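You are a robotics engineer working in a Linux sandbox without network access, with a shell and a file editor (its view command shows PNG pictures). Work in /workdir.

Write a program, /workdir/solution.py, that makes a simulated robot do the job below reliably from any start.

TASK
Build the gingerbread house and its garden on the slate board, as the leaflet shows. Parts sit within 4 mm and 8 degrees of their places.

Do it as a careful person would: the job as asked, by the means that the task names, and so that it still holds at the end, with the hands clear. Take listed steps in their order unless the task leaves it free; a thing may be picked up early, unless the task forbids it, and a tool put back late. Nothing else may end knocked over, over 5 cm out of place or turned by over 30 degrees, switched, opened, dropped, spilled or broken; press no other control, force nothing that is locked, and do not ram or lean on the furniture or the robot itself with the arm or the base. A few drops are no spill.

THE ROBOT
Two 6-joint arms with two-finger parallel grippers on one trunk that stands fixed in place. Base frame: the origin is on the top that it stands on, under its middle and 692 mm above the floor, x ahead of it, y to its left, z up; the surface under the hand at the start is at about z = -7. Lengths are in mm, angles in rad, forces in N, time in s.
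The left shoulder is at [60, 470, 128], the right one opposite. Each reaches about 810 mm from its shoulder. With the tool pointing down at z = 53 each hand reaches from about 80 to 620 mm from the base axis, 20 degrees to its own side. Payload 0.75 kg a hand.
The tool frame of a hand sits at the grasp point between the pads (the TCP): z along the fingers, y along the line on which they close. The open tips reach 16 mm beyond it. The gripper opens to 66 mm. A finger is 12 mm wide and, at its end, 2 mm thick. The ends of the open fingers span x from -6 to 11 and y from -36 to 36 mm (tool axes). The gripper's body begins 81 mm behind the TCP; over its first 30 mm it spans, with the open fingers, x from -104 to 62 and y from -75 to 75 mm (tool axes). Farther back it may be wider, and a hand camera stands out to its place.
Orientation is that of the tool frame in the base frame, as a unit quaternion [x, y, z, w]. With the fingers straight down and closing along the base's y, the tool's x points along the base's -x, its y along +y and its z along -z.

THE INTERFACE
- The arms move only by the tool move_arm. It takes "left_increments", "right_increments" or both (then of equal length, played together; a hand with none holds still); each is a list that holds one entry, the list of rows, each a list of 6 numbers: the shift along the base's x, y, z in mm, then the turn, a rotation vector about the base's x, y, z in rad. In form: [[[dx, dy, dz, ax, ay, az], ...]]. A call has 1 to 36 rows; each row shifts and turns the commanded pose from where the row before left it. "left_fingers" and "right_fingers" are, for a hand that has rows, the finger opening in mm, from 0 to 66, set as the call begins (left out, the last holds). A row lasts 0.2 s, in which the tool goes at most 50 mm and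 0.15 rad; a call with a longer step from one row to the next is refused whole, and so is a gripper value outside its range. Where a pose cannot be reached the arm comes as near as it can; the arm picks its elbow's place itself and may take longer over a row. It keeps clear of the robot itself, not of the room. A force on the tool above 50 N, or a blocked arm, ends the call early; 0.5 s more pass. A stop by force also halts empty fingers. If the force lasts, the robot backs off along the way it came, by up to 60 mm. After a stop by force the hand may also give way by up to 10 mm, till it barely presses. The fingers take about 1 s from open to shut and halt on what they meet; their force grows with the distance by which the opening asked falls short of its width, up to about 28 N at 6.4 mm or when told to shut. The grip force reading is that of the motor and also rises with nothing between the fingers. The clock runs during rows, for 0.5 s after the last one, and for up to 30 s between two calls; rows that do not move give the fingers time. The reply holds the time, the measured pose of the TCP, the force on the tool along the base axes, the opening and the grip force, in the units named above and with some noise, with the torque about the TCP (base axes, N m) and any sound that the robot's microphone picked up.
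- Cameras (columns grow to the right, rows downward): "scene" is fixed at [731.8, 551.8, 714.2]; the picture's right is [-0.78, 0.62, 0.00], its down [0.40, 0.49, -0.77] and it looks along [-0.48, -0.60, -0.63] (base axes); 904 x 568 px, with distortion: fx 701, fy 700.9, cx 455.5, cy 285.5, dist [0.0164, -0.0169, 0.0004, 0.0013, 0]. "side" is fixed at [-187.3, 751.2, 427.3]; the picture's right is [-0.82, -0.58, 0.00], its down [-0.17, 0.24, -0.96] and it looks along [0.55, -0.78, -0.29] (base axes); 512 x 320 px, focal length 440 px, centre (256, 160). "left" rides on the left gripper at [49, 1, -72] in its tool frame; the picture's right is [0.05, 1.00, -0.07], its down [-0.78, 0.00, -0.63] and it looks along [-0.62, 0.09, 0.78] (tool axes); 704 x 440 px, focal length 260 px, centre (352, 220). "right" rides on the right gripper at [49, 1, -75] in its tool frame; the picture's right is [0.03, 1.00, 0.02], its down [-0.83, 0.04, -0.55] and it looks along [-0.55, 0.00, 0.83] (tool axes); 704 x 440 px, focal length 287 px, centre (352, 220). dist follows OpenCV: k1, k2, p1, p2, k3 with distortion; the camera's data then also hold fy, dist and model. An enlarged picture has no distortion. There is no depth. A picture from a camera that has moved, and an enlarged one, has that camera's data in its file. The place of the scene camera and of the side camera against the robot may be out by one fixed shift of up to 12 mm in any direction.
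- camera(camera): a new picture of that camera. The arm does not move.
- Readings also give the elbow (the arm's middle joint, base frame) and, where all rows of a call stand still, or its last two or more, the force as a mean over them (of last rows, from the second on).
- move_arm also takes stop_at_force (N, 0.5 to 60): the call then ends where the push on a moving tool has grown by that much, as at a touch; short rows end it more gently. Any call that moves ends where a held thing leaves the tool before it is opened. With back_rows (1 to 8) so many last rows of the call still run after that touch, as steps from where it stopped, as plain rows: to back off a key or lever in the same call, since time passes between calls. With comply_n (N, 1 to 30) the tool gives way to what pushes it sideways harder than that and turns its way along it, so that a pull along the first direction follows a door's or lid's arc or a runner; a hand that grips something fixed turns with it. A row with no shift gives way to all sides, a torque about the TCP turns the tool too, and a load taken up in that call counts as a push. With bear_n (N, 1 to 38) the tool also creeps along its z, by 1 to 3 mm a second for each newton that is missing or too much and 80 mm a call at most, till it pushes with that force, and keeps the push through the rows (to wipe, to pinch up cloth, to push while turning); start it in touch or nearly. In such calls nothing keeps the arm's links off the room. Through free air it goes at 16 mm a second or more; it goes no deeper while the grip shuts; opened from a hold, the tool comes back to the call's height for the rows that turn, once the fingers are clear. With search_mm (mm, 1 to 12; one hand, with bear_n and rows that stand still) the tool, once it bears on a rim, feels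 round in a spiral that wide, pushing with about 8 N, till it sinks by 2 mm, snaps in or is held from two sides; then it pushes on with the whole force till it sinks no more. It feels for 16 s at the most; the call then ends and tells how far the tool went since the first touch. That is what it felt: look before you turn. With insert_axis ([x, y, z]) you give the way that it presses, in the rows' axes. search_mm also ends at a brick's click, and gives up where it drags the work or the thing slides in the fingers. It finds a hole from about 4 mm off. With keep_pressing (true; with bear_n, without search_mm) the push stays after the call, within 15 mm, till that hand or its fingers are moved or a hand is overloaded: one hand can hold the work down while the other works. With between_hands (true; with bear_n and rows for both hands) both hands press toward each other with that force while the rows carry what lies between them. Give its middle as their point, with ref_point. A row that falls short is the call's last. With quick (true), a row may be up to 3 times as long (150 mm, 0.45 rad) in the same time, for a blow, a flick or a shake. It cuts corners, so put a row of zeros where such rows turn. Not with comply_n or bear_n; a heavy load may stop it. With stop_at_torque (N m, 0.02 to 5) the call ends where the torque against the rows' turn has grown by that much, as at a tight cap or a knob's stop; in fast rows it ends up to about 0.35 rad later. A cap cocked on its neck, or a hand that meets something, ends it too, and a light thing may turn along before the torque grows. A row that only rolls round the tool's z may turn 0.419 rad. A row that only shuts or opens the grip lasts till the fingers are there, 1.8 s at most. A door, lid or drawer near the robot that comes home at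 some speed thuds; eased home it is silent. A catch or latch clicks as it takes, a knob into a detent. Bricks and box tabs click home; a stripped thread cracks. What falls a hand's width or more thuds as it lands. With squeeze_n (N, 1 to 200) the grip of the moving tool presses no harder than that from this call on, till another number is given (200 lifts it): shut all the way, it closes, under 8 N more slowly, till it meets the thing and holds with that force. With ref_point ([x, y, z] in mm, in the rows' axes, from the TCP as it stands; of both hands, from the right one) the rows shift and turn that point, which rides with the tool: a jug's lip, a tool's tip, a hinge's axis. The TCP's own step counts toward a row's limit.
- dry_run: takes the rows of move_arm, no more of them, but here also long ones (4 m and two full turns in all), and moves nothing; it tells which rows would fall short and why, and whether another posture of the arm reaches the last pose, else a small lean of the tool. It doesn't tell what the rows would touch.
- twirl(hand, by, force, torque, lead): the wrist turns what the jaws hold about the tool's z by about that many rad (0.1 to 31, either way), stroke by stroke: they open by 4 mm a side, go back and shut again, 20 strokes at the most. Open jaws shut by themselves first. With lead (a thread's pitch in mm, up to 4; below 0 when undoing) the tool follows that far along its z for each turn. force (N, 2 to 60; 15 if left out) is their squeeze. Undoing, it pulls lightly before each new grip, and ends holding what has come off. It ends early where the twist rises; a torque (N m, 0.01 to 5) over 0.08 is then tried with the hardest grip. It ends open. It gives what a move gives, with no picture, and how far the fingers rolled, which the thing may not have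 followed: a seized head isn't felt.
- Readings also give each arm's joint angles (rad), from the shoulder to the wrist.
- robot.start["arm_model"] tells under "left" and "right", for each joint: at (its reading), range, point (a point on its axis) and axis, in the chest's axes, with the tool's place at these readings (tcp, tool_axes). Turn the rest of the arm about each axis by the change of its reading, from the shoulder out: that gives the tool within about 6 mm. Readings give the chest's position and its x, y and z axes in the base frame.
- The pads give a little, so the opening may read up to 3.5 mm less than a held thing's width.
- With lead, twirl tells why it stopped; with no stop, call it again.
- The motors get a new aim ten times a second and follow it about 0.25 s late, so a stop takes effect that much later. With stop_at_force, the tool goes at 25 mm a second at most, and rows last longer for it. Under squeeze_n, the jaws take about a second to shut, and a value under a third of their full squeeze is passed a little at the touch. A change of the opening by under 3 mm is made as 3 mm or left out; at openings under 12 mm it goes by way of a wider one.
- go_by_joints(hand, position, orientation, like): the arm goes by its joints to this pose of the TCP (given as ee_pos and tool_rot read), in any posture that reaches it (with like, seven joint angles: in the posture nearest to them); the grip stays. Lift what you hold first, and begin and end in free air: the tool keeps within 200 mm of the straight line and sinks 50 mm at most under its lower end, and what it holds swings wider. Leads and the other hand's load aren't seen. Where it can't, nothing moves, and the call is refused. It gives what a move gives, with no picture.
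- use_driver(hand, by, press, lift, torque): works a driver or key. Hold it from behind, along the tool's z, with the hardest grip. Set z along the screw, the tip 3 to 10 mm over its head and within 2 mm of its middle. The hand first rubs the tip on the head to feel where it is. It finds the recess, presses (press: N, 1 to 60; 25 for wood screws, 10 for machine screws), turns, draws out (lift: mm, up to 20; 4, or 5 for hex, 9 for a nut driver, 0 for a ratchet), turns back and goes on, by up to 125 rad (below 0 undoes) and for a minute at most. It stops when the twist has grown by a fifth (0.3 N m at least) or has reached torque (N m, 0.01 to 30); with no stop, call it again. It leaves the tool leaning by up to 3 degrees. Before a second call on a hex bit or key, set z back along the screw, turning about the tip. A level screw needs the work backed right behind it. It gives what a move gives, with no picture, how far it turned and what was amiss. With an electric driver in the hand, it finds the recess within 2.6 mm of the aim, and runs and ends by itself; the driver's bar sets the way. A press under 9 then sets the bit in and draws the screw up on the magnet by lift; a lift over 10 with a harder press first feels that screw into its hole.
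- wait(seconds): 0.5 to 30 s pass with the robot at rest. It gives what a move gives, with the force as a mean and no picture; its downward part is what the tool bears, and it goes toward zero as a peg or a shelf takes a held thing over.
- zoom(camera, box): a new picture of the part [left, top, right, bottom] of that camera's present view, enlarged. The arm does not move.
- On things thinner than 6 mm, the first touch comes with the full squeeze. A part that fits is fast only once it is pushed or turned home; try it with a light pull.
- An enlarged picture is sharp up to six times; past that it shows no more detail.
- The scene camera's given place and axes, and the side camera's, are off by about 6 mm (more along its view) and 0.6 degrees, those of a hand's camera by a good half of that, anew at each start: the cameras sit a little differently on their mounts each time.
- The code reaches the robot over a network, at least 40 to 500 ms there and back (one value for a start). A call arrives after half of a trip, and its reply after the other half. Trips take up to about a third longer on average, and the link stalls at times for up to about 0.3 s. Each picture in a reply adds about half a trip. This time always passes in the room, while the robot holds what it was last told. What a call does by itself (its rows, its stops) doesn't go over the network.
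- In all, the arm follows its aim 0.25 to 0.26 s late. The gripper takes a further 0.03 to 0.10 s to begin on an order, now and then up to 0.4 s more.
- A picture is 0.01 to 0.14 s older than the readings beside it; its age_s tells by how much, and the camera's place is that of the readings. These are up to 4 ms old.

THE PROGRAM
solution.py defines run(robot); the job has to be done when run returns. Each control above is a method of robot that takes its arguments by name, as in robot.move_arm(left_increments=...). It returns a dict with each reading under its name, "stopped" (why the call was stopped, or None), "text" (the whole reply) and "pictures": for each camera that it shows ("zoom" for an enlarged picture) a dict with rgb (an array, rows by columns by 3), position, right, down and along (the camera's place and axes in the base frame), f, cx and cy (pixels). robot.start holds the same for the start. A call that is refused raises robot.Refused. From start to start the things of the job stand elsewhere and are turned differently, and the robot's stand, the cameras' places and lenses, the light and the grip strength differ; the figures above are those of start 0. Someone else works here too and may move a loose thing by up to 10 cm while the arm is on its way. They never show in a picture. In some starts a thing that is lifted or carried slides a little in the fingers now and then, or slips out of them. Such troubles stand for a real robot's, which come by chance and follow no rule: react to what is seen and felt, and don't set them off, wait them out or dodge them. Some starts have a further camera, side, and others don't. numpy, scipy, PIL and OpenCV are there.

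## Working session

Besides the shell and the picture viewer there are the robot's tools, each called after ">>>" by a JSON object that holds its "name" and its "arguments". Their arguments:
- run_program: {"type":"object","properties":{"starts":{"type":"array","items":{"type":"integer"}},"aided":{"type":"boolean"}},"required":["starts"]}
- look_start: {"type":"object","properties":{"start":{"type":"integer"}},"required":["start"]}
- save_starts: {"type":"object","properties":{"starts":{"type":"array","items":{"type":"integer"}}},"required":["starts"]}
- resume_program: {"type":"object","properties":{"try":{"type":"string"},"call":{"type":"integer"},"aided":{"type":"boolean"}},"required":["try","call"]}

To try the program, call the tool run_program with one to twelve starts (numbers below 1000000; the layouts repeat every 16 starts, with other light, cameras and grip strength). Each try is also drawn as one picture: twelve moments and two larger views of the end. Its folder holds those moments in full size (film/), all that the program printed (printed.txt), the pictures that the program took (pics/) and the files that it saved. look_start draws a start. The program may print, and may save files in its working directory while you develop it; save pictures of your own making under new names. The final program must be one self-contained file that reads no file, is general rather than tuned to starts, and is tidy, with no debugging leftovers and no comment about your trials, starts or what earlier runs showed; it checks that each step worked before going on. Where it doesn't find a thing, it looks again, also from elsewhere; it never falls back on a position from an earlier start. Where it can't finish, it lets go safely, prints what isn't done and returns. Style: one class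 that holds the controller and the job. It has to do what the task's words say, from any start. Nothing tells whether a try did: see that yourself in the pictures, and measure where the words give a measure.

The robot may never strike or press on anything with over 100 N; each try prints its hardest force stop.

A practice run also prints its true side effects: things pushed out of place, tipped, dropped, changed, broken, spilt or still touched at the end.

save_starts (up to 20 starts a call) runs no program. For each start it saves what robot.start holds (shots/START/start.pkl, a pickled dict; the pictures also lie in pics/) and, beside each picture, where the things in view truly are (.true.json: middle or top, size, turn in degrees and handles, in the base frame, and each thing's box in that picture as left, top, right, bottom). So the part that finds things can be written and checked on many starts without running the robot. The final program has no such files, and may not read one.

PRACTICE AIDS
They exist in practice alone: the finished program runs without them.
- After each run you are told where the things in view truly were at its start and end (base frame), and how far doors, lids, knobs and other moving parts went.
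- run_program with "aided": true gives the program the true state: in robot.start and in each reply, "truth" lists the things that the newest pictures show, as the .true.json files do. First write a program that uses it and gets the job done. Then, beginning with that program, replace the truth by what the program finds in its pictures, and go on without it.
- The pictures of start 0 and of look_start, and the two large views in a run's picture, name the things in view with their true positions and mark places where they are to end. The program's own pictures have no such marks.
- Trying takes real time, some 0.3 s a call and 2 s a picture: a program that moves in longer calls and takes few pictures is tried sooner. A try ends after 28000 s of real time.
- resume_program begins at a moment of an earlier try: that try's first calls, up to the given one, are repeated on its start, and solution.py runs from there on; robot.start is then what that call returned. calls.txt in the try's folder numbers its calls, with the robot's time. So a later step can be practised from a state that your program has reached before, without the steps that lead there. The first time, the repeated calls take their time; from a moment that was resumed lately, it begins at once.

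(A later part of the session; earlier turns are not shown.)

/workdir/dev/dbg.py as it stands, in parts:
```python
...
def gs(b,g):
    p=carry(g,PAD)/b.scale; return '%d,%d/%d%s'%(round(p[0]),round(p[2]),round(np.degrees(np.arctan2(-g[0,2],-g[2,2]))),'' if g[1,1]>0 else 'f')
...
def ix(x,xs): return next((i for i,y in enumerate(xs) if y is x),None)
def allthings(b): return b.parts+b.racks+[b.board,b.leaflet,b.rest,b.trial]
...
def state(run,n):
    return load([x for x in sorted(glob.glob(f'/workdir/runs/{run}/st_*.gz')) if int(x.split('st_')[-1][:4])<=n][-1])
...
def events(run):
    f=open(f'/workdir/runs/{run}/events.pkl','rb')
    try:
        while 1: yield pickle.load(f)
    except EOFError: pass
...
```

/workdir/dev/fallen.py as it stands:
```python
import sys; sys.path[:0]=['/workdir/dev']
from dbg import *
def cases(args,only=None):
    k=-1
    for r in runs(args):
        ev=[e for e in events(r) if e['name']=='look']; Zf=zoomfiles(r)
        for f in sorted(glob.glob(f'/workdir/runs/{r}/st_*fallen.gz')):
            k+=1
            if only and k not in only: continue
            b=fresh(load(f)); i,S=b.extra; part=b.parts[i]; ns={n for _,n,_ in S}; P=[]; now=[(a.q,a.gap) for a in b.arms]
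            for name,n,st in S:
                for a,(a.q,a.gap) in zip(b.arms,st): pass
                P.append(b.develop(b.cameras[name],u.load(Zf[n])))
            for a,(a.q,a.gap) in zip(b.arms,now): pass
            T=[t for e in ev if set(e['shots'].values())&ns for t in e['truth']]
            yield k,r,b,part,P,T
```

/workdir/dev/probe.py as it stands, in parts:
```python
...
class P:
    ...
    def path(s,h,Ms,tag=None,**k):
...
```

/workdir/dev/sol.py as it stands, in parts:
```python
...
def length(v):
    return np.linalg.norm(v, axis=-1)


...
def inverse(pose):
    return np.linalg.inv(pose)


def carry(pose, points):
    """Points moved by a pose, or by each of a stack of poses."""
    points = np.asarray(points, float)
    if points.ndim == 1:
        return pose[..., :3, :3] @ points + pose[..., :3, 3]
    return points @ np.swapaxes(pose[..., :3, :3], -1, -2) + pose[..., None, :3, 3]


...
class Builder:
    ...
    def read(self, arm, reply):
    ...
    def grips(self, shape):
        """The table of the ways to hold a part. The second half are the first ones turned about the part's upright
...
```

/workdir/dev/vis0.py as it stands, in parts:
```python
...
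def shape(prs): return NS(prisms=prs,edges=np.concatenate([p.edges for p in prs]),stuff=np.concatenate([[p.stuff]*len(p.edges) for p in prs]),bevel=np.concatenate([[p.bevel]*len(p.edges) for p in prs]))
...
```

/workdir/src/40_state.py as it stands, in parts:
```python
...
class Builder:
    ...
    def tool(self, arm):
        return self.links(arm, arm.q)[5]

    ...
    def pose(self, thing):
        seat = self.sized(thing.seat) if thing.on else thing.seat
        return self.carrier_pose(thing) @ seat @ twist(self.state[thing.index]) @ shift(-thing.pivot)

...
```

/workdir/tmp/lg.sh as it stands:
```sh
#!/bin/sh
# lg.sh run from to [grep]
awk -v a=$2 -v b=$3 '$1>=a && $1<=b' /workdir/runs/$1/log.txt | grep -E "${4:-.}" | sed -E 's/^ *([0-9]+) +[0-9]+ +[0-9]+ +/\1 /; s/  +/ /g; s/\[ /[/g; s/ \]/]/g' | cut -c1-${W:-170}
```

```bash
cd /workdir && cat src/10_math.py
```

```text
"""Builds the gingerbread house and its garden on the slate board.

One Kalman filter holds the size of the kit, the errors of both arms and of the cameras, and the pose
of every thing. It is fed by matching the things' outlines to the pictures. Grips and paths are planned
against that model, and every part is guided into its place by sight and checked there.

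Lengths are in mm and angles in rad. Poses are 4 x 4 matrices. Shapes are given at the kit's nominal
size; a biscuit's x runs along its foot, its y through its thickness and its z upwards.
"""
import itertools
from types import SimpleNamespace as Record

import cv2
import numpy as np
from scipy import ndimage
from scipy.optimize import linear_sum_assignment
from scipy.sparse.csgraph import dijkstra
from scipy.spatial import ConvexHull
from scipy.spatial.distance import cdist
from scipy.spatial.transform import Rotation

# ---------------------------------------------------------------------------------------------- poses

X, Y, Z = np.eye(3)


def length(v):
    return np.linalg.norm(v, axis=-1)


def unit(v):
    return v / np.maximum(length(v), 1e-12)[..., None]


def dot(a, b):
    return (a * b).sum(-1)


def shift(v):
    """The pose, or stack of poses, that shifts by v."""
    v = np.asarray(v, float)
    pose = np.tile(np.eye(4), v.shape[:-1] + (1, 1))
    pose[..., :3, 3] = v
    return pose


def turn(axis, angle):
    """The pose, or stack of poses, that turns about the axis numbered 0, 1 or 2."""
    pose = np.tile(np.eye(4), np.shape(angle) + (1, 1))
    i, j = (axis + 1) % 3, (axis + 2) % 3
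    pose[..., i, i] = pose[..., j, j] = np.cos(angle)
    pose[..., j, i] = np.sin(angle)
    pose[..., i, j] = -pose[..., j, i]
    return pose


def twist(v):
    """The pose, or stack of poses, of a shift and a rotation vector."""
    v = np.array(v, float)
    pose = shift(v[..., :3])
    pose[..., :3, :3] = Rotation.from_rotvec(v[..., 3:]).as_matrix()
    return pose


def step_between(a, b):
    """The shift and the rotation vector, in the outer axes, that lead from pose a to pose b."""
    rotation = Rotation.from_matrix(b[..., :3, :3] @ np.swapaxes(a[..., :3, :3], -1, -2))
    return np.concatenate([b[..., :3, 3] - a[..., :3, 3], rotation.as_rotvec()], -1)


def blend(a, b, shares):
    """Poses on the straight way from pose a to pose b."""
    return shift(a[:3, 3]) @ twist(np.outer(shares, step_between(a, b))) @ shift(-a[:3, 3]) @ a


def inverse(pose):
    return np.linalg.inv(pose)


def carry(pose, points):
    """Points moved by a pose, or by each of a stack of poses."""
    points = np.asarray(points, float)
    if points.ndim == 1:
        return pose[..., :3, :3] @ points + pose[..., :3, 3]
    return points @ np.swapaxes(pose[..., :3, :3], -1, -2) + pose[..., None, :3, 3]


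def adjoint(pose):
    """Maps a small twist in the pose's own frame to the same motion in the base frame."""
    axes = pose[:3, :3]
    out = np.zeros((6, 6))
    out[:3, :3] = out[3:, 3:] = axes
    out[:3, 3:] = np.cross(pose[:3, 3], axes.T).T
    return out


def among(thing, things):
    return any(thing is other for other in things)


def corners(low, high):
    return np.array(list(itertools.product(*zip(low, high))), float)


# ---------------------------------------------------------------------------------------------- robot

SHOULDER = np.array([60.0, 470.0, 128.1])
UPPER_ARM, FOREARM, HAND = np.array([60.0, 0.0, 300.0]), 300.0, 199.8
JOINT_AXES = (2, 1, 1, 2, 1, 2)
JOINT_LOW = np.array([-2.6, -0.65, 0.36, -2.6, 0.25, -3.0])
JOINT_HIGH = np.array([2.6, 1.17, 2.85, 2.6, 2.14, 3.0])
PAD = np.array([4.2, 0.0, 9.0])  # the middle of the pads in the tool frame
TIP = np.array([4.2, 0.0, 16.5])  # and that of the fingertips
FINGER = np.array([[16.5, -1, 9.5, 0, 2], [-20, -13, 20, 2.5, 19], [-45, -22, 35, 4.3, 27],
                   [-72, -18, 28, 5, 28]])  # sections: z, from x, to x, from y, to y
LINK_BOXES = [(0, (-75, -75, -135), (75, 75, -45)), (0, (-45, -55, -45), (45, 55, 35)),
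              (1, (-22, -35, 0), (22, 35, 300)), (1, (-22, -50, 275), (85, 50, 325)),
              (2, (-25, -38, -25), (25, 38, 320)), (4, (-38, -36, -15), (38, 36, 68)),
              (5, (-38, -20, -132), (20, 20, -97)), (5, (-16, -77, -98), (24, 77, -72)),
              (5, (-110, -23, -137), (-38, 23, -95)), (5, (24, -11, -94), (63, 11, -70))]
LINK_BALLS = np.array([(0, 0, 0, -90, 88), (0, 0, 0, 0, 63), (2, 0, 0, 0, 61)]
                      + [(1, 0, 0, z, 45) for z in (90, 160, 230, 295)]
                      + [(2, 0, 0, z, 43) for z in (60, 110, 160, 210, 255, 300)]
                      + [(5, 4, y, -85, 27) for y in range(-63, 64, 21)]
                      + [(5, 52, 0, -82, 17), (5, 35, 0, -84, 13), (5, -85, 0, -116, 37), (5, -50, 0, -120, 27),
                         (5, -8, 0, -115, 39), (5, 0, 0, -155, 47)], float)  # link, x, y, z, radius
FIRST_MOVING, FIRST_FOREARM, FIRST_HAND = 2, 7, 13  # among those balls
JOINT_REACH = np.array([450, 450, 350, 170, 220, 110])  # about how far a rad of each joint moves the hand
STIFFNESS = np.array([100, 105, 135, 27, 50, 20])  # of the joints, in N m a rad
SLACK = np.array([[2.2, 2, 1, 2.5, 3, 1.2], [0, 24, 8, 2, 5, 0]]) * 1e-3  # their lag from friction: bare, and by load
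SAG = np.array([0, 33, 3, 13, 16, 0]) * 1e-3  # how far they sink below their command, by load
TARE = np.array([0, 0.83, 0.2, 0, 0, 0])  # what their torques read with neither friction nor touch, by load


def link_frames(q):
    """The six links' poses in the shoulder's frame, the tool last; q may be a stack."""
    q = np.asarray(q, float)
    frames = [turn(2, q[..., 0])]
    frames.append(frames[-1] @ turn(1, q[..., 1]))
    frames.append(frames[-1] @ shift(UPPER_ARM) @ turn(1, q[..., 2]))
    frames.append(frames[-1] @ shift(FOREARM * Z) @ turn(2, q[..., 3]))
    frames.append(frames[-1] @ turn(1, q[..., 4]))
    frames.append(frames[-1] @ turn(2, q[..., 5]) @ shift(HAND * Z))
    return np.stack(frames, -3)


def solve_joints(tool):
    """Joint angles for a tool pose, or a stack of them, in the shoulder's frame."""
    wrist = tool[..., :3, 3] - HAND * tool[..., :3, 2]
    upper, crook = length(UPPER_ARM), np.arctan2(UPPER_ARM[0], UPPER_ARM[2])
    bend = np.arccos(np.clip((dot(wrist, wrist) - upper ** 2 - FOREARM ** 2) / (2 * upper * FOREARM), -1, 1))
    waist = np.arctan2(wrist[..., 1], wrist[..., 0])
    shoulder = (np.arctan2(length(wrist[..., :2]), wrist[..., 2]) - crook
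                - np.arctan2(FOREARM * np.sin(bend), upper + FOREARM * np.cos(bend)))
    hand = turn(1, -shoulder - bend - crook) @ turn(2, -waist) @ tool
    return np.stack([waist, shoulder, bend + crook, np.arctan2(hand[..., 1, 2], hand[..., 0, 2]),
                     np.arccos(np.clip(hand[..., 2, 2], -1, 1)), np.arctan2(hand[..., 2, 1], -hand[..., 2, 0])], -1)


def joint_room(q):
    """How far the joints are from their nearest limit, or the gripper's housing from the forearm."""
    housing = JOINT_HIGH[4] - 0.36 * np.clip((np.abs(q[..., 5]) - 1.8) / 0.7, 0, 1) - q[..., 4]
    return np.minimum(np.minimum(q - JOINT_LOW, JOINT_HIGH - q).min(-1), housing)


def joint_loads(q):
    """The share of its greatest gravity torque that each joint bears."""
    frames = link_frames(q)
    weight = carry(frames[..., 5, :, :], (-12, 0, -110))
    return np.stack([-np.cross(frames[..., i, :3, axis], weight - frames[..., i, :3, 3])[..., 2] / reach
                     for i, (axis, reach) in enumerate(zip(JOINT_AXES, (600, 600, 350, 90, 90, 90)))], -1)


def joint_slack(q):
    return SLACK[0] + SLACK[1] * np.abs(joint_loads(q))


def hull_planes(points):
    return np.unique(ConvexHull(points).equations.round(6), axis=0)


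def finger_solids(side):
    """The bounding planes of the two convex pieces of a shut finger."""
    sections = [[(x, side * y, z) for x in (x0, x1) for y in (y0, y1)] for z, x0, x1, y0, y1 in FINGER]
    return [hull_planes(np.concatenate(sections[:2])), hull_planes(np.concatenate(sections[1:]))]


def finger_balls(gap):
    """Balls (x, y, z, radius) that fill both fingers at this opening, in the tool frame."""
    balls = []
    for z in (15.3, 12.5, 9, 4, -2, -10, -20, -33, -47, -62):
        x0, x1, y0, y1 = (np.interp(-z, -FINGER[:, 0], column) for column in FINGER.T[1:])
        radius = (y1 - y0) / 2
        for x, side in itertools.product(np.linspace(x0 + 0.8 * radius, x1 - 0.8 * radius, 2 + (z > 0)), (-1, 1)):
            balls.append((x, side * (gap + y0 + y1) / 2, z, radius))
    return np.array(balls)


LINK_SOLIDS = [(link, hull_planes(corners(low, high))) for link, low, high in LINK_BOXES]
FINGER_SOLIDS = [(side, planes) for side in (-1, 1) for planes in finger_solids(side)]


def crosses(planes, start, ends, margin):
    """Whether the lines from start to the ends run into a convex solid that is grown by the margin."""
    outside = planes[:, :3] @ start + planes[:, 3] - margin
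    rate = planes[:, :3] @ (ends - start).T + 1e-12
    at = -outside[:, None] / rate
    enter, leave = np.where(rate < 0, at, -np.inf).max(0), np.where(rate > 0, at, np.inf).min(0)
    return (enter < leave) & (enter > 0) & (enter < 1)
```

```bash
cd /workdir && cat > tmp/g1.py <<'EOF'
import sys; sys.path[:0]=['/workdir/dev']
from dbg import *
np.set_printoptions(precision=1,suppress=True,linewidth=200)
b=state('033_start173',344); p=b.arms[1].held or b.arms[0].held; arm=p.arm
g=b.grips(p.shape); print(b.scale, [a.name for a in b.arms])
held=inverse(b.pose(p))@b.tool(arm); print(gs(b,held), carry(held,PAD), carry(held,TIP))
for n in (273,344,349):
    pass
ev=[e for e in events('033_start173') if e['name']=='look' and 270<e['n']<360]
i=ix(p,allthings(b))
for e in ev:
    for a,(a.q,a.gap) in zip(b.arms,e['arms']): pass
    M=e['poses'][i].copy(); M[:3,:3]/=b.scale
    held=inverse(M)@b.tool(arm)
    tr=[t for t in e['truth'] if 'tree' in str(t.get('name'))]
    print(e['n'],carry(held,PAD),np.degrees(np.arctan2(-held[0,2],-held[2,2])).round(1), carry(e['poses'][i],p.shape.middle),[(t['name'][12:15],t['middle']) for t in tr if length(np.array(t['middle'])-carry(e['poses'][i],p.shape.middle))<130])
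EOF
python3 tmp/g1.py; cat src/40_state.py
```

```text
1.0063328775309763 ['left', 'right']
-13,41/-30 [-13.   -0.1  41.4] [-9.2 -0.1 34.9]
# ---------------------------------------------------------------------------------------- the builder

# How a thing may sit, as shifts along and turns about its own axes: the standard deviations of its pose, and how
# far it is searched for when it seems to have been displaced.
ON_TABLE = np.array([(2, 2, 0.2, 0.001, 0.001, 0.016), (40, 40, 0, 0, 0, 0.25)])
IN_SLOT = np.array([(1.5, 0.4, 0.2, 0.015, 0.003, 0.006), (25, 1, 1, 0.13, 0.02, 0.02)])
IN_HAND = np.array([(2, 0.6, 2, 0.015, 0.035, 0.015), (14, 0, 14, 0, 0.3, 0)])
IN_PLACE = np.array([(0.8, 0.5, 0.6, 0.015, 0.006, 0.01), (8, 5, 9, 0.17, 0.1, 0.08)])
LYING = np.array([(3, 3, 0.2, 0, 0.002, 0.04), (20, 20, 0, 0, 0, 0.2)])
PROPPED = np.array([(3, 3, 2, 0, 0.04, 0.04), (15, 12, 7, 0, 0.18, 0.15)])
FALLEN = np.array([(2, 2, 2, 0.04, 0.04, 0.04), (12, 8, 12, 0.2, 0.2, 0.15)])
SLIPPED = np.array([(3, 0.6, 3, 0.015, 0.06, 0.015), (20, 0, 20, 0, 0.9, 0)])
NUDGED = np.array([0.7, 0.7, 0, 0, 0, 0.004])
# How a fallen biscuit may have tilted about its foot and spun in its own plane, in degrees.
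TUMBLES = [(tilt, 0) for tilt in (-105, -90, -55, -30, 0, 30, 55, 90, 105)] + [(-35, 90), (0, 90), (35, 90)]
ROOM_CELL, TALLEST = 8.0, 260.0  # the cells of the map of other things, and how tall those may be
BERTH = 16.0  # the clearance that is kept on long ways
OPENING, STANDOFF = 18.0, 42.0  # the fingers' opening round a part, and from how far they come to it
SQUEEZE, TOUCH = 14.0, 4.0  # the grip on a part, and the downward force that counts as a touch
TOLERATED = 0.85  # the share of the allowed misfit beyond which a part is seated afresh
WIDE = 66.0  # the fingers' opening for looking
PATIENCE = 24  # how many troubles are put up with; one that calls for a new survey counts three times
JOINT_NOISE = np.array([0.7, 0.7, 0.7, 1.0, 1.0, 1.0]) * 1e-3
CAMERA_ERRORS = np.array([6, 6, 9, 0.012, 0.012, 0.012])
ARM_ERRORS = np.r_[[0.045] * 6,  # the joints' zeros
                   0, 0.012, 0.008, 0.005, 0.005, 0,  # their give under the arm's weight
                   4, 4, 4, 0.008, 0.008, 0,  # the place of the shoulder
                   3.5, 3.5, 3.5, 0.006, 0.006, 0.006,  # the seat of the hand's camera
                   JOINT_NOISE]  # what the joints' readings miss just now
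# The left hand's stations for looking over the table: x, y, z, and its heading, lean and roll in degrees.
STATIONS = [(300, 200, 310, 0, 0, 0), (190, 220, 320, 100, 28, 0), (280, 240, 320, 55, 25, 10),
            (370, 380, 330, 0, -28, 0), (290, 150, 330, -5, -28, 0), (190, 210, 310, -10, 8, -12),
            (310, 210, 310, -90, 12, 0), (330, 210, 320, -150, 25, -15), (310, 330, 320, -185, 38, 0)]


class Builder:
    """The controller and the job."""

    def __init__(self, robot):
        self.robot = robot
        self.random = np.random.default_rng(0)
        self.shapes = kit_shapes()
        self.state, self.covariance = np.array([1.0, -6.0]), np.diag([0.04, 8.0]) ** 2
        self.cameras = {}
        self.arms = [self.make_arm("left", 1), self.make_arm("right", -1)]
        for name, data in robot.start["pictures"].items():
            arm = next((arm for arm in self.arms if arm.name == name), None)
            self.cameras[name] = Record(
                name=name, arm=arm, f=data["f"], centre=np.array([data["cx"], data["cy"]]),
                size=np.array(data["rgb"].shape[1::-1]),
                mount=(inverse(self.as_read(arm, arm.q)) if arm else np.eye(4)) @ camera_pose(data),
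                index=arm.index[18:24] if arm else self.add_states(CAMERA_ERRORS), sound=bool(arm))
        self.things = []  # those whose places are known
        self.room, self.rooms, self.surveyed, self.reviewed = None, [], False, False
        self.board, self.candy, self.leaflet, self.rest, self.trial = map(
            self.add_thing, ("board", "candy stick", "leaflet", "stick rest", "fence"))
        self.racks = [self.add_thing("wide rack"), self.add_thing("narrow rack")]
        for rack in self.racks:
            rack.stock, rack.studied = [self.add_thing(kind) for kind in rack.shape.contents], False
        self.parts = self.racks[0].stock + self.racks[1].stock + [self.candy]
        self.places = [Record(step=step, kind=kind, on=self.board, pose=pose, gates=gates, play=IN_PLACE)
                       for step, entries in enumerate(LEAFLET) for kind, pose, gates in entries]

    def make_arm(self, name, side):
        arm = Record(name=name, side=side, shoulder=shift(SHOULDER * (1, side, 1)), held=None,
                     index=self.add_states(ARM_ERRORS), lead_doubt=100.0, claim=np.zeros((0, 6)))
        self.read(arm, self.robot.start)
        arm.command = shift(self.as_read(arm, arm.q)[:3, 3]) @ turn(1, np.pi)
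        arm.lead = step_between(self.aim(arm, arm.q, 0), arm.command)
        return arm

    def read(self, arm, reply):
        mirror = np.array([-arm.side, 1, 1, -arm.side, 1, -arm.side])
        arm.q = np.delete(reply[arm.name + "_joint angles"], 2) * mirror
        arm.gap = reply[arm.name + "_finger_gap"]
        frames = link_frames(arm.q)
        axes = frames[range(6), :3, JOINT_AXES]
        torques = (np.cross(axes, frames[3, :3, 3] - frames[:, :3, 3]) @ reply[arm.name + "_ft_force"] / 1000
                   + axes @ reply[arm.name + "_wrist_torque"])
        arm.effort = (TARE * joint_loads(arm.q) - torques) / STIFFNESS  # how far each motor pulls ahead of its joint

    def other(self, arm):
        return self.arms[arm is self.arms[0]]

    # ------------------------------------------------------------------------------- the filter's state

    @property
    def scale(self):
        return self.state[0]

    @property
    def table(self):
        return self.state[1]

    def add_states(self, deviations):
        index = len(self.state) + np.arange(len(deviations))
        self.state = np.pad(self.state, (0, len(index)))
        self.covariance = np.pad(self.covariance, (0, len(index)))
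        self.loosen(index, deviations)
        return index

    def loosen(self, index, deviations):
        self.covariance[index, index] += np.square(deviations)

    def forget(self, index, deviations):
        self.state[index] = self.covariance[index] = self.covariance[:, index] = 0
        self.loosen(index, deviations)

    def add_thing(self, kind):
        return Record(kind=kind, shape=self.shapes[kind], index=self.add_states(np.zeros(6)), on=None, arm=None,
                      place=None, astray=False, shown=0, matched=0.0)

    def put(self, thing, pose, play, on=None, arm=None, pivot=np.zeros(3)):
        """Takes the thing to be at this pose, riding on another thing, in a hand or on the table."""
        self.remove(thing)
        self.things.append(thing)
        thing.on, thing.arm, thing.pivot, thing.play, thing.missed = on, arm, pivot, play, False
        thing.seat = inverse(self.carrier_pose(thing)) @ pose @ shift(pivot)
        if on:
            thing.seat[:3, 3] /= self.scale
        if arm:
            arm.held = thing
        self.forget(thing.index, play[0])

    def remove(self, thing):
        """Takes the thing's whereabouts to be unknown."""
        self.things = [other for other in self.things if other is not thing]
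        if thing.arm:
            thing.arm.held = None
        thing.on = thing.arm = thing.place = None

    def lose(self, part):
        """Notes where the part was last known to be, and that it has to be searched for."""
        part.trace, self.surveyed = self.pose(part), False
        self.remove(part)

    def riders(self, thing):
        return [other for other in self.things if other.on is thing]

    def as_read(self, arm, q):
        """The tool's pose as the robot itself reckons it from these joint readings."""
        return arm.shoulder @ link_frames(q)[..., 5, :, :]

    def joint_errors(self, arm, q):
        errors = self.state[arm.index]
        return errors[:6] + errors[6:12] * joint_loads(q) + errors[24:]

    def arm_base(self, arm):
        return arm.shoulder @ twist(self.state[arm.index[12:18]])

    def links(self, arm, q):
        """Where the links truly are at these joint readings."""
        return self.arm_base(arm) @ link_frames(q + self.joint_errors(arm, q))

    def tool(self, arm):
        return self.links(arm, arm.q)[5]

    def joints_for(self, arm, tool):
        """The joint readings at which the tool truly has this pose, or these poses."""
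        q = solve_joints(inverse(self.arm_base(arm)) @ tool)
        return q - self.joint_errors(arm, q - self.state[arm.index[:6]])

    def carrier_pose(self, thing):
        return self.pose(thing.on) if thing.on else self.tool(thing.arm) if thing.arm else shift(self.table * Z)

    def sized(self, pose):
        """A pose whose place is given at the kit's nominal size, at its true size."""
        return shift(pose[:3, 3] * (self.scale - 1)) @ pose

    def pose(self, thing):
        seat = self.sized(thing.seat) if thing.on else thing.seat
        return self.carrier_pose(thing) @ seat @ twist(self.state[thing.index]) @ shift(-thing.pivot)

    def model(self, thing):
        """Maps the thing's nominal shape into the base frame."""
        return self.pose(thing) * (self.scale, self.scale, self.scale, 1)

    def middle(self, thing):
        return carry(self.model(thing), thing.shape.middle)

    def distances(self, thing, points):
        """How far points in the base frame are from the thing."""
        return shape_distance(thing.shape, carry(inverse(self.model(thing)), points))

    def lens_pose(self, camera, q=None):
        base = self.links(camera.arm, camera.arm.q if q is None else q)[5] if camera.arm else np.eye(4)
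        return base @ camera.mount @ twist(self.state[camera.index])

    def tool_motion(self, arm, q):
        """How the tool moves with each entry of the state: six rows of a twist and one of growth."""
        links = self.links(arm, q)
        axes = links[range(6), :3, JOINT_AXES]
        joints = np.r_[np.cross(links[:, :3, 3], axes).T, axes.T]
        motion = np.zeros((7, len(self.state)))
        motion[:6, arm.index] = np.c_[joints, joints * joint_loads(q), adjoint(self.arm_base(arm)),
                                      np.zeros((6, 6)), joints]
        return motion

    def lens_motion(self, picture):
        camera = picture.camera
        motion = self.tool_motion(camera.arm, picture.q) if camera.arm else np.zeros((7, len(self.state)))
        motion[:6, camera.index] = adjoint(picture.pose)
        return motion

    def thing_motion(self, thing):
        pose = self.pose(thing)
        if thing.on:
            motion = self.thing_motion(thing.on)
        else:
            motion = self.tool_motion(thing.arm, thing.arm.q) if thing.arm else np.zeros((7, len(self.state)))
            motion[2, 1] = not thing.arm
            motion[[0, 1, 2, 6], 0] = np.r_[-pose[:3, 3], 1] / self.scale
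        motion[:6, thing.index] = adjoint(pose @ shift(thing.pivot))
        return motion

    def correct(self, prior, tracks):
        """One Kalman step from the prior state; gives the new state and its covariance."""
        information, pull = np.zeros_like(self.covariance), np.zeros_like(prior)
        for track in tracks:
            weighted = track.rows.T * track.weights
            gathered = weighted @ track.rows @ track.motion
            information += track.motion.T @ gathered
            pull += track.motion.T @ (weighted @ track.offsets + gathered @ (track.state - prior))
        covariance = np.linalg.solve(np.eye(len(prior)) + self.covariance @ information, self.covariance)
        return prior + covariance @ pull, (covariance + covariance.T) / 2
Traceback (most recent call last):
  File "/workdir/tmp/g1.py", line 16, in <module>
    print(e['n'],carry(held,PAD),np.degrees(np.arctan2(-held[0,2],-held[2,2])).round(1), carry(e['poses'][i],p.shape.middle),[(t['name'][12:15],t['middle']) for t in tr if length(np.array(t['middle'])-carry(e['poses'][i],p.shape.middle))<130])
                                                                                                                                                                                            ~^^^^^^^^^^
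KeyError: 'middle'
```

```bash
cd /workdir && python3 - <<'EOF'
import re
s=open('tmp/g1.py').read()
s=s[:s.index("    print(e['n']")]+"    print(e['n'],carry(held,PAD),np.degrees(np.arctan2(-held[0,2],-held[2,2])).round(1), carry(e['poses'][i],p.shape.middle))\nprint(tr[0])\n"
open('tmp/g1.py','w').write(s)
EOF
python3 tmp/g1.py
```

```text
1.0063328775309763 ['left', 'right']
-13,41/-30 [-13.   -0.1  41.4] [-9.2 -0.1 34.9]
274 [ 16.5  52.4 109.6] 17.7 [ 436.3 -220.8   48. ]
277 [-34.8   0.9  77.5] -30.8 [ 436.3 -220.9   48.1]
288 [-12.9  -0.4  41.2] -29.9 [105.5 111.6 153.8]
295 [-13.    0.7  40.9] -29.8 [104.4 109.9 129.9]
301 [-13.1  -0.5  41.6] -29.9 [103.  109.4 121.2]
310 [-13.1   0.6  40.7] -29.8 [103.7 109.3  89.9]
317 [-13.    0.4  40.4] -29.8 [104.3 110.1  91.8]
325 [-12.4  -0.5  41.8] -30.1 [102.9 109.4  91.4]
335 [-13.1   0.1  40.5] -29.9 [103.9 108.8  92.2]
351 [-13.1  -0.4  41.7] -29.9 [103.8 108.7 150.8]
358 [-12.8  -0.4  42.5] -30.1 [103.5 108.9 128.4]
{'name': 'gingerbread lower tree half', 'centre': [324.0, 133.0, 44.0], 'size': [56.0, 7.0, 85.0], 'yaw': -172.0, 'tilt': 0, 'foot_top_z': [2.0, 86.0]}
```

```bash
cd /workdir && sh tmp/lg.sh 033_start177 686 700 | head -50; echo ....; sh tmp/lg.sh 033_start177 700 890 "PLAN|TOLD|SURVEY|DONE|HALT|GRIP"; echo ....181; sh tmp/lg.sh 033_start181 676 720 "PLAN|TOLD|SURVEY|DONE|HALT|GRIP|fuse|JUMP"; grep SURVEY runs/033_start181/log.txt; echo ....175;  sh tmp/lg.sh 033_start175 615 700 | grep -v "overview\|travel\|set_fingers . 1 gap 66" | head -60
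```

```text
686 travel right 14 gap 11.4 q [1.09 0.08 1.65 0.38 0.94 2.18]
687 travel left 11 gap 14.5 q [-1.75 0.45 0.99 0.88 1.87 -0.97]
688 set_fingers left 1 gap 66.0
689 fuse le69 | ca*:113/0.70/0.7
690 set_fingers left 1 gap 24.1
691 travel left 10 gap 24.1 q [-1.33 0.05 1.46 0.2 1.2 -0.02]
692 JUMP candy stick * [15.7 -0.1 5.3 0.3 22.3 -0.1]
692 fuse le95 | ca*:47/0.98/24.4
692 TOLD Trouble: the candy stick has been moved
693 set_fingers right 1 gap 11.4
694 back_off l [-1.6 2.5 5.2] left [0. -0.3 -2.2 0.2 -0.1 -0.1] P -8.4
695 back_off l [-3.6 5.5 10.] left [0.6 0.1 -3.6 0.2 -0.1 -0.] P -7.0
696 back_off l [-5.9 10.4 18.2] left [-1.4 -1.4 -2.6 0.3 -0. -0.1] P -8.7
696 TOLD Trouble: no candy stick can be got at
697 set_fingers right 1 gap 11.4
698 travel left 12 gap 24.1 q [-0.83 0.04 1.24 -0.02 1.86 -0.83]
699 set_fingers left 1 gap 65.5
700 travel right 13 gap 11.4 q [0.87 0.03 1.25 -0.05 1.84 0.79]
....
735 SURVEY leaflet [22.1 112.] rest False candy [324.6 -325.4 341.1] {'scene': np.True_, 'side': np.True_}
735 TOLD Trouble: no candy stick can be got at
773 SURVEY leaflet [24.1 112.1] rest False candy [326.3 -325.7 339.] {'scene': np.True_, 'side': np.True_}
773 TOLD Trouble: no candy stick can be got at
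811 SURVEY leaflet [22.4 111.7] rest False candy [325.9 -325.9 339.8] {'scene': np.True_, 'side': np.True_}
811 TOLD Trouble: no candy stick can be got at
849 SURVEY leaflet [22.6 120.] rest True candy [325.5 -325.3 340.5] {'scene': np.True_, 'side': np.True_}
849 TOLD Trouble: no candy stick can be got at
887 SURVEY leaflet [22.5 103.8] rest True candy [326.1 -325.2 338.5] {'scene': np.True_, 'side': np.True_}
887 TOLD Trouble: no candy stick can be got at
....181
679 fuse sc92 ri80 le82 si90 | to:96/0.85/0.1 lo:49/0.86/0.2 up:84/0.68/0.2 si:131/0.79/0.2 ga:88/0.81/0.1 ga:65/0.86/0.2 ro:411/0.83/0.2 ro:695/0.95/1.0
679 DONE roof panel [1.1 -0.5 -0.1 -0.3 -0.1 -0.1] misfit 0.27
679 PLAN candy stick -> candy 4.3 room 0 r0,9/0f end 6 0
682 fuse ri91 | na:11/1.00/0.6 ca:144/0.00/0.0
684 fuse ri75 | na:35/0.77/0.5 ca:146/0.01/0.0
686 fuse ri0 | ca:145/0.00/0.0
686 TOLD Trouble: the candy stick is not where it was
715 SURVEY leaflet [27.1 99.1] rest True candy [43.2 -329.3 0.7] {'scene': np.True_, 'side': np.True_}
715 TOLD Trouble: no candy stick can be got at
  42    71   23 SURVEY leaflet [ 26. 103.] rest True candy [ 130.2 -269.8    1.9] {'scene': np.True_, 'side': np.True_}
 715   783  103 SURVEY leaflet [27.1 99.1] rest True candy [  43.2 -329.3    0.7] {'scene': np.True_, 'side': np.True_}
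 744   834  118 SURVEY leaflet [ 24.  103.1] rest True candy [  41.6 -329.6    0.8] {'scene': np.True_, 'side': np.True_}
 773   884  132 SURVEY leaflet [ 26.9 100.2] rest True candy [  41.  -329.3    0.9] {'scene': np.True_, 'side': np.True_}
 802   933  146 SURVEY leaflet [ 26.2 101. ] rest True candy [  41.7 -328.6    0.9] {'scene': np.True_, 'side': np.True_}
....175
618 fuse sc68 ri90 le78 si89 | lo:67/0.99/0.2 up:51/0.80/0.2 si:175/0.62/0.2 ga:238/0.82/0.4 ga:176/0.91/0.3 ro:516/0.93/0.5
618 DONE roof panel [-0.7 -0.4 0.1 -0.3 0.1 -0.] misfit 0.18
618 PLAN roof panel -> roof 1.9 room 0 l0,80/20f end 1 14
620 set_fingers left 1 gap 65.7
621 fuse le83 | wi:273/0.85/0.5 ro:204/0.82/0.8
622 set_fingers left 1 gap 18.2
624 fuse le92 | wi:335/0.96/0.1 ro:100/0.85/0.3
625 grasp l [1.4 -3.2 -8.1] left [0. -1.1 1.5 0.2 0.1 0.1] P -0.3
626 grasp l [2.2 -9. -21.] left [1. -1.1 0.8 -0.1 0.2 -0.1] P -0.4
627 settle l [1.7 -3.8 -6.7] left [1.3 -0.3 0.2 0. -0.2 -0.1] P -0.3
628 settle l [1.3 -0.3 0.2] left [-0.4 0.6 -0.7 -0.2 0.1 0.3] P -0.6
629 set_fingers left 1 gap 5.9
630 set_fingers left 1 gap 5.9
631 grasp l [0. 0. 6.] left [-0.2 0. 1.3 -0.1 -0.3 -0.] P -10.1
632 grasp l [-0.2 0. 31.5] left [1. 0.8 1.8 0. -0.2 0.2] P -11.3
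633 HALT t: 712.1
633 TOLD Trouble: an arm was stopped: stopped in row 6 (left hand): the held thing left the tool; the commanded pose is now the measured one
634 set_fingers left 1 gap 18.2
636 set_fingers left 1 gap 66.0
664 INSPECT roof panel slot False
668 fuse sc91 le90 si0 | wi:444/0.91/0.2 ro:205/0.20/0.2
672 fuse sc84 le79 si0 | wi:461/0.83/0.1 ro:260/0.18/0.2
676 fuse sc88 le79 si0 | wi:534/0.84/0.1 ro:204/0.13/0.1
680 fuse sc84 le24 si0 | wi:336/0.66/0.0 ro:275/0.10/0.0
684 fuse sc83 le27 si0 | wi:339/0.70/0.0 ro:257/0.03/0.0
688 fuse sc0 le61 si0 | wi:167/0.62/0.1 ro:149/0.13/0.1
688 INSPECTED False [-0. -0. -0. -0. -0. -0.] False
690 fuse le75 | bo:5/1.00/0.0 wi:474/0.75/0.0
692 fuse le60 | bo:53/1.00/0.0 wi:187/0.49/0.0
694 fuse le71 | bo:77/0.99/0.0 wi:218/0.62/0.0
698 fuse sc85 le79 si78 | bo:264/0.97/0.3 wi:760/0.75/0.1
698 fuse le89 le98 le95 sc95 le99 si94 | ro:1101/0.96/0.3
698 FALLEN roof panel True [394.5 325.4 32.3] tilt 90
698 SURVEY leaflet [28.6 96.7] rest True candy [249.8 -453.8 -4.7] {'scene': np.True_, 'side': np.True_}
698 TOLD Trouble: no roof panel can be got at
```

```bash
cd /workdir && cat src/60_find.py | sed -n '/def find_candy/,$p'; cat tmp/c3b.py; cat tmp/two.sh; grep -l "FALLEN roof" runs/*/log.txt
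```

```text
    def find_candy(self, pictures):
        """Finds the candy stick as a strip of red and white stripes."""
        candy, section = self.candy, oblong(np.array([62, 5]) * self.scale)
        images = [stripiness(picture) for picture in pictures]
        results = []
        for lift in (0, 8, 18, 28):
            layer = self.level_map(pictures, images, 4, lift + CANDY_RADIUS), section
            for fit, pose in self.likely_poses([layer], 4, 88, np.arange(36) * np.pi / 36, 1):
                propped = self.gap_around(candy, pose) < 0
                if propped or not lift:
                    results.append((fit, shift(lift * Z) @ pose, PROPPED if propped else LYING))
        if not results:
            return False
        _, pose, play = max(results, key=lambda result: result[0])
        pivot = candy.shape.middle * self.scale
        self.put(candy, pose, play, pivot=pivot)
        views = self.best_views(pictures, candy, 6)
        motion, score = self.search([candy], views, pose @ shift(pivot), play[1])
        self.put(candy, motion @ pose, play, pivot=pivot)
        self.fuse_each(views, [candy])
        return score > 0.3

    def gap_around(self, part, pose):
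        """How far the part at this pose would keep from the other known things."""
        centres = carry(pose, part.shape.rim[:, :3] * self.scale)
        return min((self.distances(thing, centres) - part.shape.rim[:, 3]).min()
                   for thing in self.things if thing is not part)

    def known_mask(self, picture):
        """The pixels that known things take up."""
        mask = np.zeros(picture.size[::-1], np.uint8)
        for thing in self.things:
            pixels, depth = project(picture, carry(self.model(thing), thing.shape.edges[:, 0]))
            if (depth > 30).any():
                cv2.fillConvexPoly(mask, cv2.convexHull(pixels[depth > 30].astype(np.int32)), 1)
        return cv2.dilate(mask, np.ones((9, 9))) > 0

    def evolve(self, rate, tries, spread):
        """The row that rates best, and its rating, after the best of these rows have been varied ever less."""
        for share in np.geomspace(1, 0.15, 14):
            scores = np.concatenate([rate(some) for some in np.array_split(tries, len(tries) // 4000 + 1)])
            best = tries[np.argsort(-scores)[:int(100 * share ** 2) + 8]]
            tries = np.r_[best, np.repeat(best, 25, 0) + self.random.normal(size=(25 * len(best), 6)) * spread * share]
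        return best[0], scores.max()

    def stray_ginger(self, picture):
        """Two images, three times coarser than the picture: how surely it shows gingerbread where no known part
        does (below 0: how surely it doesn't), and the depth of the known things."""
        pixels, rays = pixel_rays(picture, 3)
        behind, stuff = self.first_hits(picture.pose[:3, 3], carry(picture.pose, rays))
        warmth = tones(balanced(picture) * 200 - 8)[..., 0]
        warmth = pick(cv2.morphologyEx(warmth, cv2.MORPH_CLOSE, np.ones((7, 7))), pixels).ravel()
        clear = pick(self.unhidden(picture), pixels / 8).ravel()
        wooden = np.percentile(np.r_[warmth[clear & (stuff == WOOD)], np.ones(30)], 20)
        trust = np.select([stuff == GINGER, (stuff == TABLE) & np.isfinite(behind), stuff == WOOD], [0, 0, 0.5], 1)
        stray = np.clip(1.5 * (warmth - wooden - 1), -1, 1) * clear * trust
        return stray.reshape(pixels.shape[:2]), (1 + behind / length(rays)).reshape(pixels.shape[:2])

    def stray_spot(self, pictures, near):
        """One of the spots at which the pictures show stray gingerbread; the nearer, the likelier."""
        images = [cv2.resize(self.stray_ginger(picture)[0] + 1, None, fx=3, fy=3) for picture in pictures]
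        spots = map_points(8, self.table).reshape(-1, 3)
        odds = self.level_map(pictures, images, 8, 20).ravel() ** 6 * np.exp(-length(spots - near) / 100)
        return self.random.choice(spots, p=odds / odds.sum())

    def resting_poses(self, part, pictures, x, y):
        """For each way to tumble, the pose about x and y in which a lost biscuit accounts for the most stray
        gingerbread."""
        shape, middle, images = part.shape, part.shape.middle * self.scale, list(map(self.stray_ginger, pictures))
        spots = np.mgrid[-1:1:9j, 0:1, -1:1:9j].reshape(3, -1).T * 0.47 * (shape.high - shape.low) + shape.middle
        spots = spots[shape_distance(shape, spots) < 0] * self.scale

        def poses_of(tries):
            poses = turn(2, tries[:, 3]) @ turn(0, tries[:, 4]) @ turn(1, tries[:, 5]) @ shift(-middle)
            lowest = carry(poses, shape.rim[:, :3] * self.scale)[..., 2].min(1) - THICK / 2
            return shift(np.c_[tries[:, :2], self.table + np.abs(tries[:, 2]) - lowest]) @ poses

        def rate(tries):
            poses, scores = poses_of(tries), 0
            for picture, (stray, known) in zip(pictures, images):
                pixels, depth = project(picture, carry(poses, spots))
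                seen = in_frame(picture, pixels, depth) & (depth < pick(known, pixels / 3))
                facing = np.abs(dot(unit(carry(poses, middle) - picture.pose[:3, 3]), poses[:, :3, 1]))
                scores = scores + (seen * pick(stray, pixels / 3)).mean(1) * (facing + 0.1)
            return scores

        heading = np.arctan2(part.trace[1, 0], part.trace[0, 0])
        for tilt, spin in np.radians(TUMBLES):
            tries = self.random.laplace((x, y, 0, heading, tilt, spin), (40, 40, 0, abs(tilt) / 2 + spin, 0, spin / 8),
                                        (6000, 6))
            tries[:, 2] = self.random.choice((0, SLAB, RACK_TOP), len(tries)) * self.scale
            yield poses_of(self.evolve(rate, tries, (8, 8, 4, 0.2, 0.02, 0.05))[0][None])[0]

    def find_fallen(self, part, pictures, x, y):
        """Finds a lost biscuit about x and y, however it has come to stand, lean or lie."""
        middle, results = part.shape.middle * self.scale, []
        others = [other for other in self.parts if self.knows(other)]
        for pose in list(self.resting_poses(part, pictures, x, y)):
            for _ in range(3):
                self.put(part, pose, FALLEN, pivot=middle)
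                motion, score = self.search([part], pictures, pose @ shift(middle), FALLEN[1])
                pose = motion @ pose
            if all(np.median(self.distances(other, self.outline_points(part))) > 3 for other in others):
                shown = sum(len(track.cues) for picture in pictures for track in self.outlines(picture, [part]))
                results.append(((score - 0.25) * shown, pose))
        if not results:
            return False
        self.put(part, max(results, key=lambda result: result[0])[1], FALLEN, pivot=middle)
        heap = [part] + [other for other in others if self.distances(other, self.outline_points(part)).min() < 8]
        self.fit(pictures, heap, heap)
        return part.shown > 120 and part.matched > 0.6

    def find_leaflet(self, pictures):
        """Finds the leaflet on its stand by its grid of dark prints: its place, turn, lean and size."""
        self.remove(self.leaflet)
        around = np.array([(0, 0, 0), (-50, 0, -22), (50, 0, -22), (-48, 0, 24), (0, 0, -42)])
        spots = (np.array(PRINTS)[:, None] + around).reshape(-1, 3)
        shades = [cv2.GaussianBlur(np.float32(picture.tones[..., 1]), (0, 0), 3.5) for picture in pictures]
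        for picture, shade in zip(pictures, shades):
            shade[self.known_mask(picture)] = np.nan

        def rate(tries):
            poses = shift(tries[:, :3]) @ turn(2, tries[:, 3]) @ turn(0, -tries[:, 4])
            points, scores = carry(poses, spots * tries[:, 5, None, None]), np.zeros(len(tries))
            for picture, shade in zip(pictures, shades):
                near = np.flatnonzero(in_frame(picture, *project(picture, points[:, ::3 * len(around)])).any(1))
                pixels, depth = project(picture, points[near].reshape(-1, len(PRINTS), len(around), 3))
                seen = (in_frame(picture, pixels, depth) & pick(self.unhidden(picture), pixels / 8)).all(-1)
                light = pick(shade, pixels)
                darker = (light[..., 1:].min(-1) + light[..., 1:].mean(-1)) / 2 - light[..., 0]
                scores[near] += np.nansum(seen * np.clip(np.tanh(darker) - 0.2, -0.3, 1), 1)
            return scores

        tries = self.random.uniform((300, -600, self.table, -2.5, 0.4, 0.93),
                                    (760, 600, self.table, -0.65, 0.4, 1.1), (60000, 6))
        best, score = self.evolve(rate, tries, (18, 18, 0, 0.08, 0.05, 0.04))
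        if score > 6:
            self.leaflet.shape = leaflet_shape(best[4], best[5] / self.scale)
            self.put(self.leaflet, shift(best[:3]) @ turn(2, best[3]), ON_TABLE)

    def find_rest(self, pictures):
        """Finds the small wooden rest that came with the candy stick."""
        self.remove(self.rest)
        section = oblong(self.rest.shape.high[:2] * self.scale - 2)
        images = [brownness(picture, 0.3) * ~self.known_mask(picture) for picture in pictures]
        low = self.level_map(pictures, images, 4, 8) - self.level_map(pictures, images, 4, 70)
        for fit, pose in self.likely_poses([(low, section)], 4, 68, np.arange(24) * np.pi / 24, 1):
            if fit > 0.42:
                self.put(self.rest, pose, ON_TABLE)

    def map_room(self, pictures):
        """Maps whatever else stands on the table: that is where the ground is neither bare nor under a known
        thing. The wary map takes all of it to be tall; the lean one leaves out what the cameras see through."""
        ground = map_points(ROOM_CELL, self.table)
        heights = (np.arange(60) + 0.5) * ROOM_CELL
        cells = (ground[:, :, None] + np.outer(heights[heights < TALLEST], Z)).astype(np.float32)
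        apart = np.full(ground.shape[:2], np.inf)
        for thing in self.things:
            local = carry(inverse(self.model(thing)), ground + Z * (self.middle(thing)[2] - self.table))
            apart = np.minimum(apart, np.maximum(thing.shape.low - local, local - thing.shape.high).max(-1))
        plain, empty = np.zeros((2,) + cells.shape[:3])
        for picture in pictures:
            patches, known = bare_patches(picture), self.known_mask(picture)
            pixels, depth = project(picture, ground[(apart > 12) & (apart < 36)])
            beside_things = pick(patches, pixels[in_frame(picture, pixels, depth)])
            of_table = np.bincount(beside_things, minlength=patches.max() + 1) > 25
            pixels, depth = project(picture, cells)
            seen = in_frame(picture, pixels, depth, 1) & pick(self.unhidden(picture), pixels / 8)
            plain += seen * pick(np.where(known, 0.3, np.where(patches > 0, 1, -0.4)), pixels)
            empty += seen * pick(np.where(known, 0.5, np.where(of_table[patches] & (patches > 0), 1, -0.25)), pixels)
        plates = (ground[..., 0] < 180) & (np.abs(ground[..., 1]) > 325)
        post = length(ground[..., :2] - (-7, 0)) < 56
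        unknown = (apart > 14) & ~ndimage.binary_dilation(plates | post, iterations=4)
        footing = ndimage.binary_opening((plain[..., :3].mean(-1) < 0) & unknown, np.ones((3, 3)))
        footing = ndimage.binary_dilation(footing, iterations=2) & unknown
        filled = ndimage.binary_opening(footing[..., None] & (empty < 0.2), np.ones((2, 2, 2)))
        joined = ndimage.binary_dilation(filled, iterations=2)
        rooted = ndimage.binary_propagation(filled & (cells[..., 2] < 40), mask=joined)
        pole = length(ground[..., None, :2] - np.outer(10 - 0.266 * heights, X[:2])) < 22
        self.rooms = []
        for skyline in (footing * TALLEST, ((filled & rooted) * (cells[..., 2] - self.table)).max(-1), 0):
            skyline = skyline + 10.0 * plates + 105.0 * post
            skyline[:, [0, -1]] = TALLEST
            distances = ndimage.distance_transform_edt((heights > skyline[..., None]) & ~pole)
            self.rooms.append((distances.astype(np.float32) - 0.5) * ROOM_CELL)
        self.room = self.rooms[0]

import sys; sys.path[:0]=['/workdir/dev']
from fallen import *
np.set_printoptions(precision=0,suppress=True,linewidth=200)
for k,r,b,part,P,T in cases([sys.argv[1]],eval(sys.argv[2])):
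    if not hasattr(part,'spot'): part.spot=part.trace[:2]; part.trace=b.site(part.slot)
    before={id(t):b.middle(t) for t in b.things}
    t0=time.time(); res=b.find_fallen(part,P,*part.spot); M=b.pose(part); dt=time.time()-t0
    p=Record(cost=np.nan,chain=[]); i=''
    for i,b.room in enumerate(b.rooms if res else []):
        p=min((b.plan(pl,part) for pl in b.places if pl.kind==part.kind),key=lambda p:p.cost)
        if np.isfinite(p.cost): break
    G=b.grips(part.shape); t=min((t for t in T if part.kind in t['name']),key=lambda t:length(b.middle(part)-t['centre']),default=dict(centre=0,tilt=-1))
    print(k,r[-3:],part.kind[:5],res,'%d/%.2f'%(part.shown,part.matched),'err %.0f'%length(b.middle(part)-t['centre']),'tilt %.0f/%d'%(np.degrees(np.arccos(M[2,2])),t['tilt']),'nb %.0f'%max(length(b.middle(t)-before[id(t)]) for t in b.things if t is not part),'%.0fs'%dt,'| %.1f'%p.cost,i,*[a.name[0]+gs(b,G.poses[g])+'E'*int(G.edgewise[g]) for a,g in p.chain[:1] if np.isfinite(p.cost)],flush=True)
    if sys.argv[1]=='031': b.extra=ix(part,b.parts); pickle.dump(b,gzip.open('/workdir/tmp/fallen%02d.gz'%k,'wb',1))
export OMP_NUM_THREADS=1; python3 $1 $2 "range(0,60,2)" > /workdir/tmp/o1 2>&1 &
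python3 $1 $2 "range(1,60,2)" > /workdir/tmp/o2 2>&1; wait; cat /workdir/tmp/o1 /workdir/tmp/o2 | sort -n -s
runs/029_start100/log.txt
runs/029_start102/log.txt
runs/029_start96/log.txt
runs/029_start99/log.txt
runs/031_start104/log.txt
runs/031_start105/log.txt
runs/031_start109/log.txt
runs/031_start110/log.txt
runs/031_start113/log.txt
runs/031_start115/log.txt
runs/033_start175/log.txt
```

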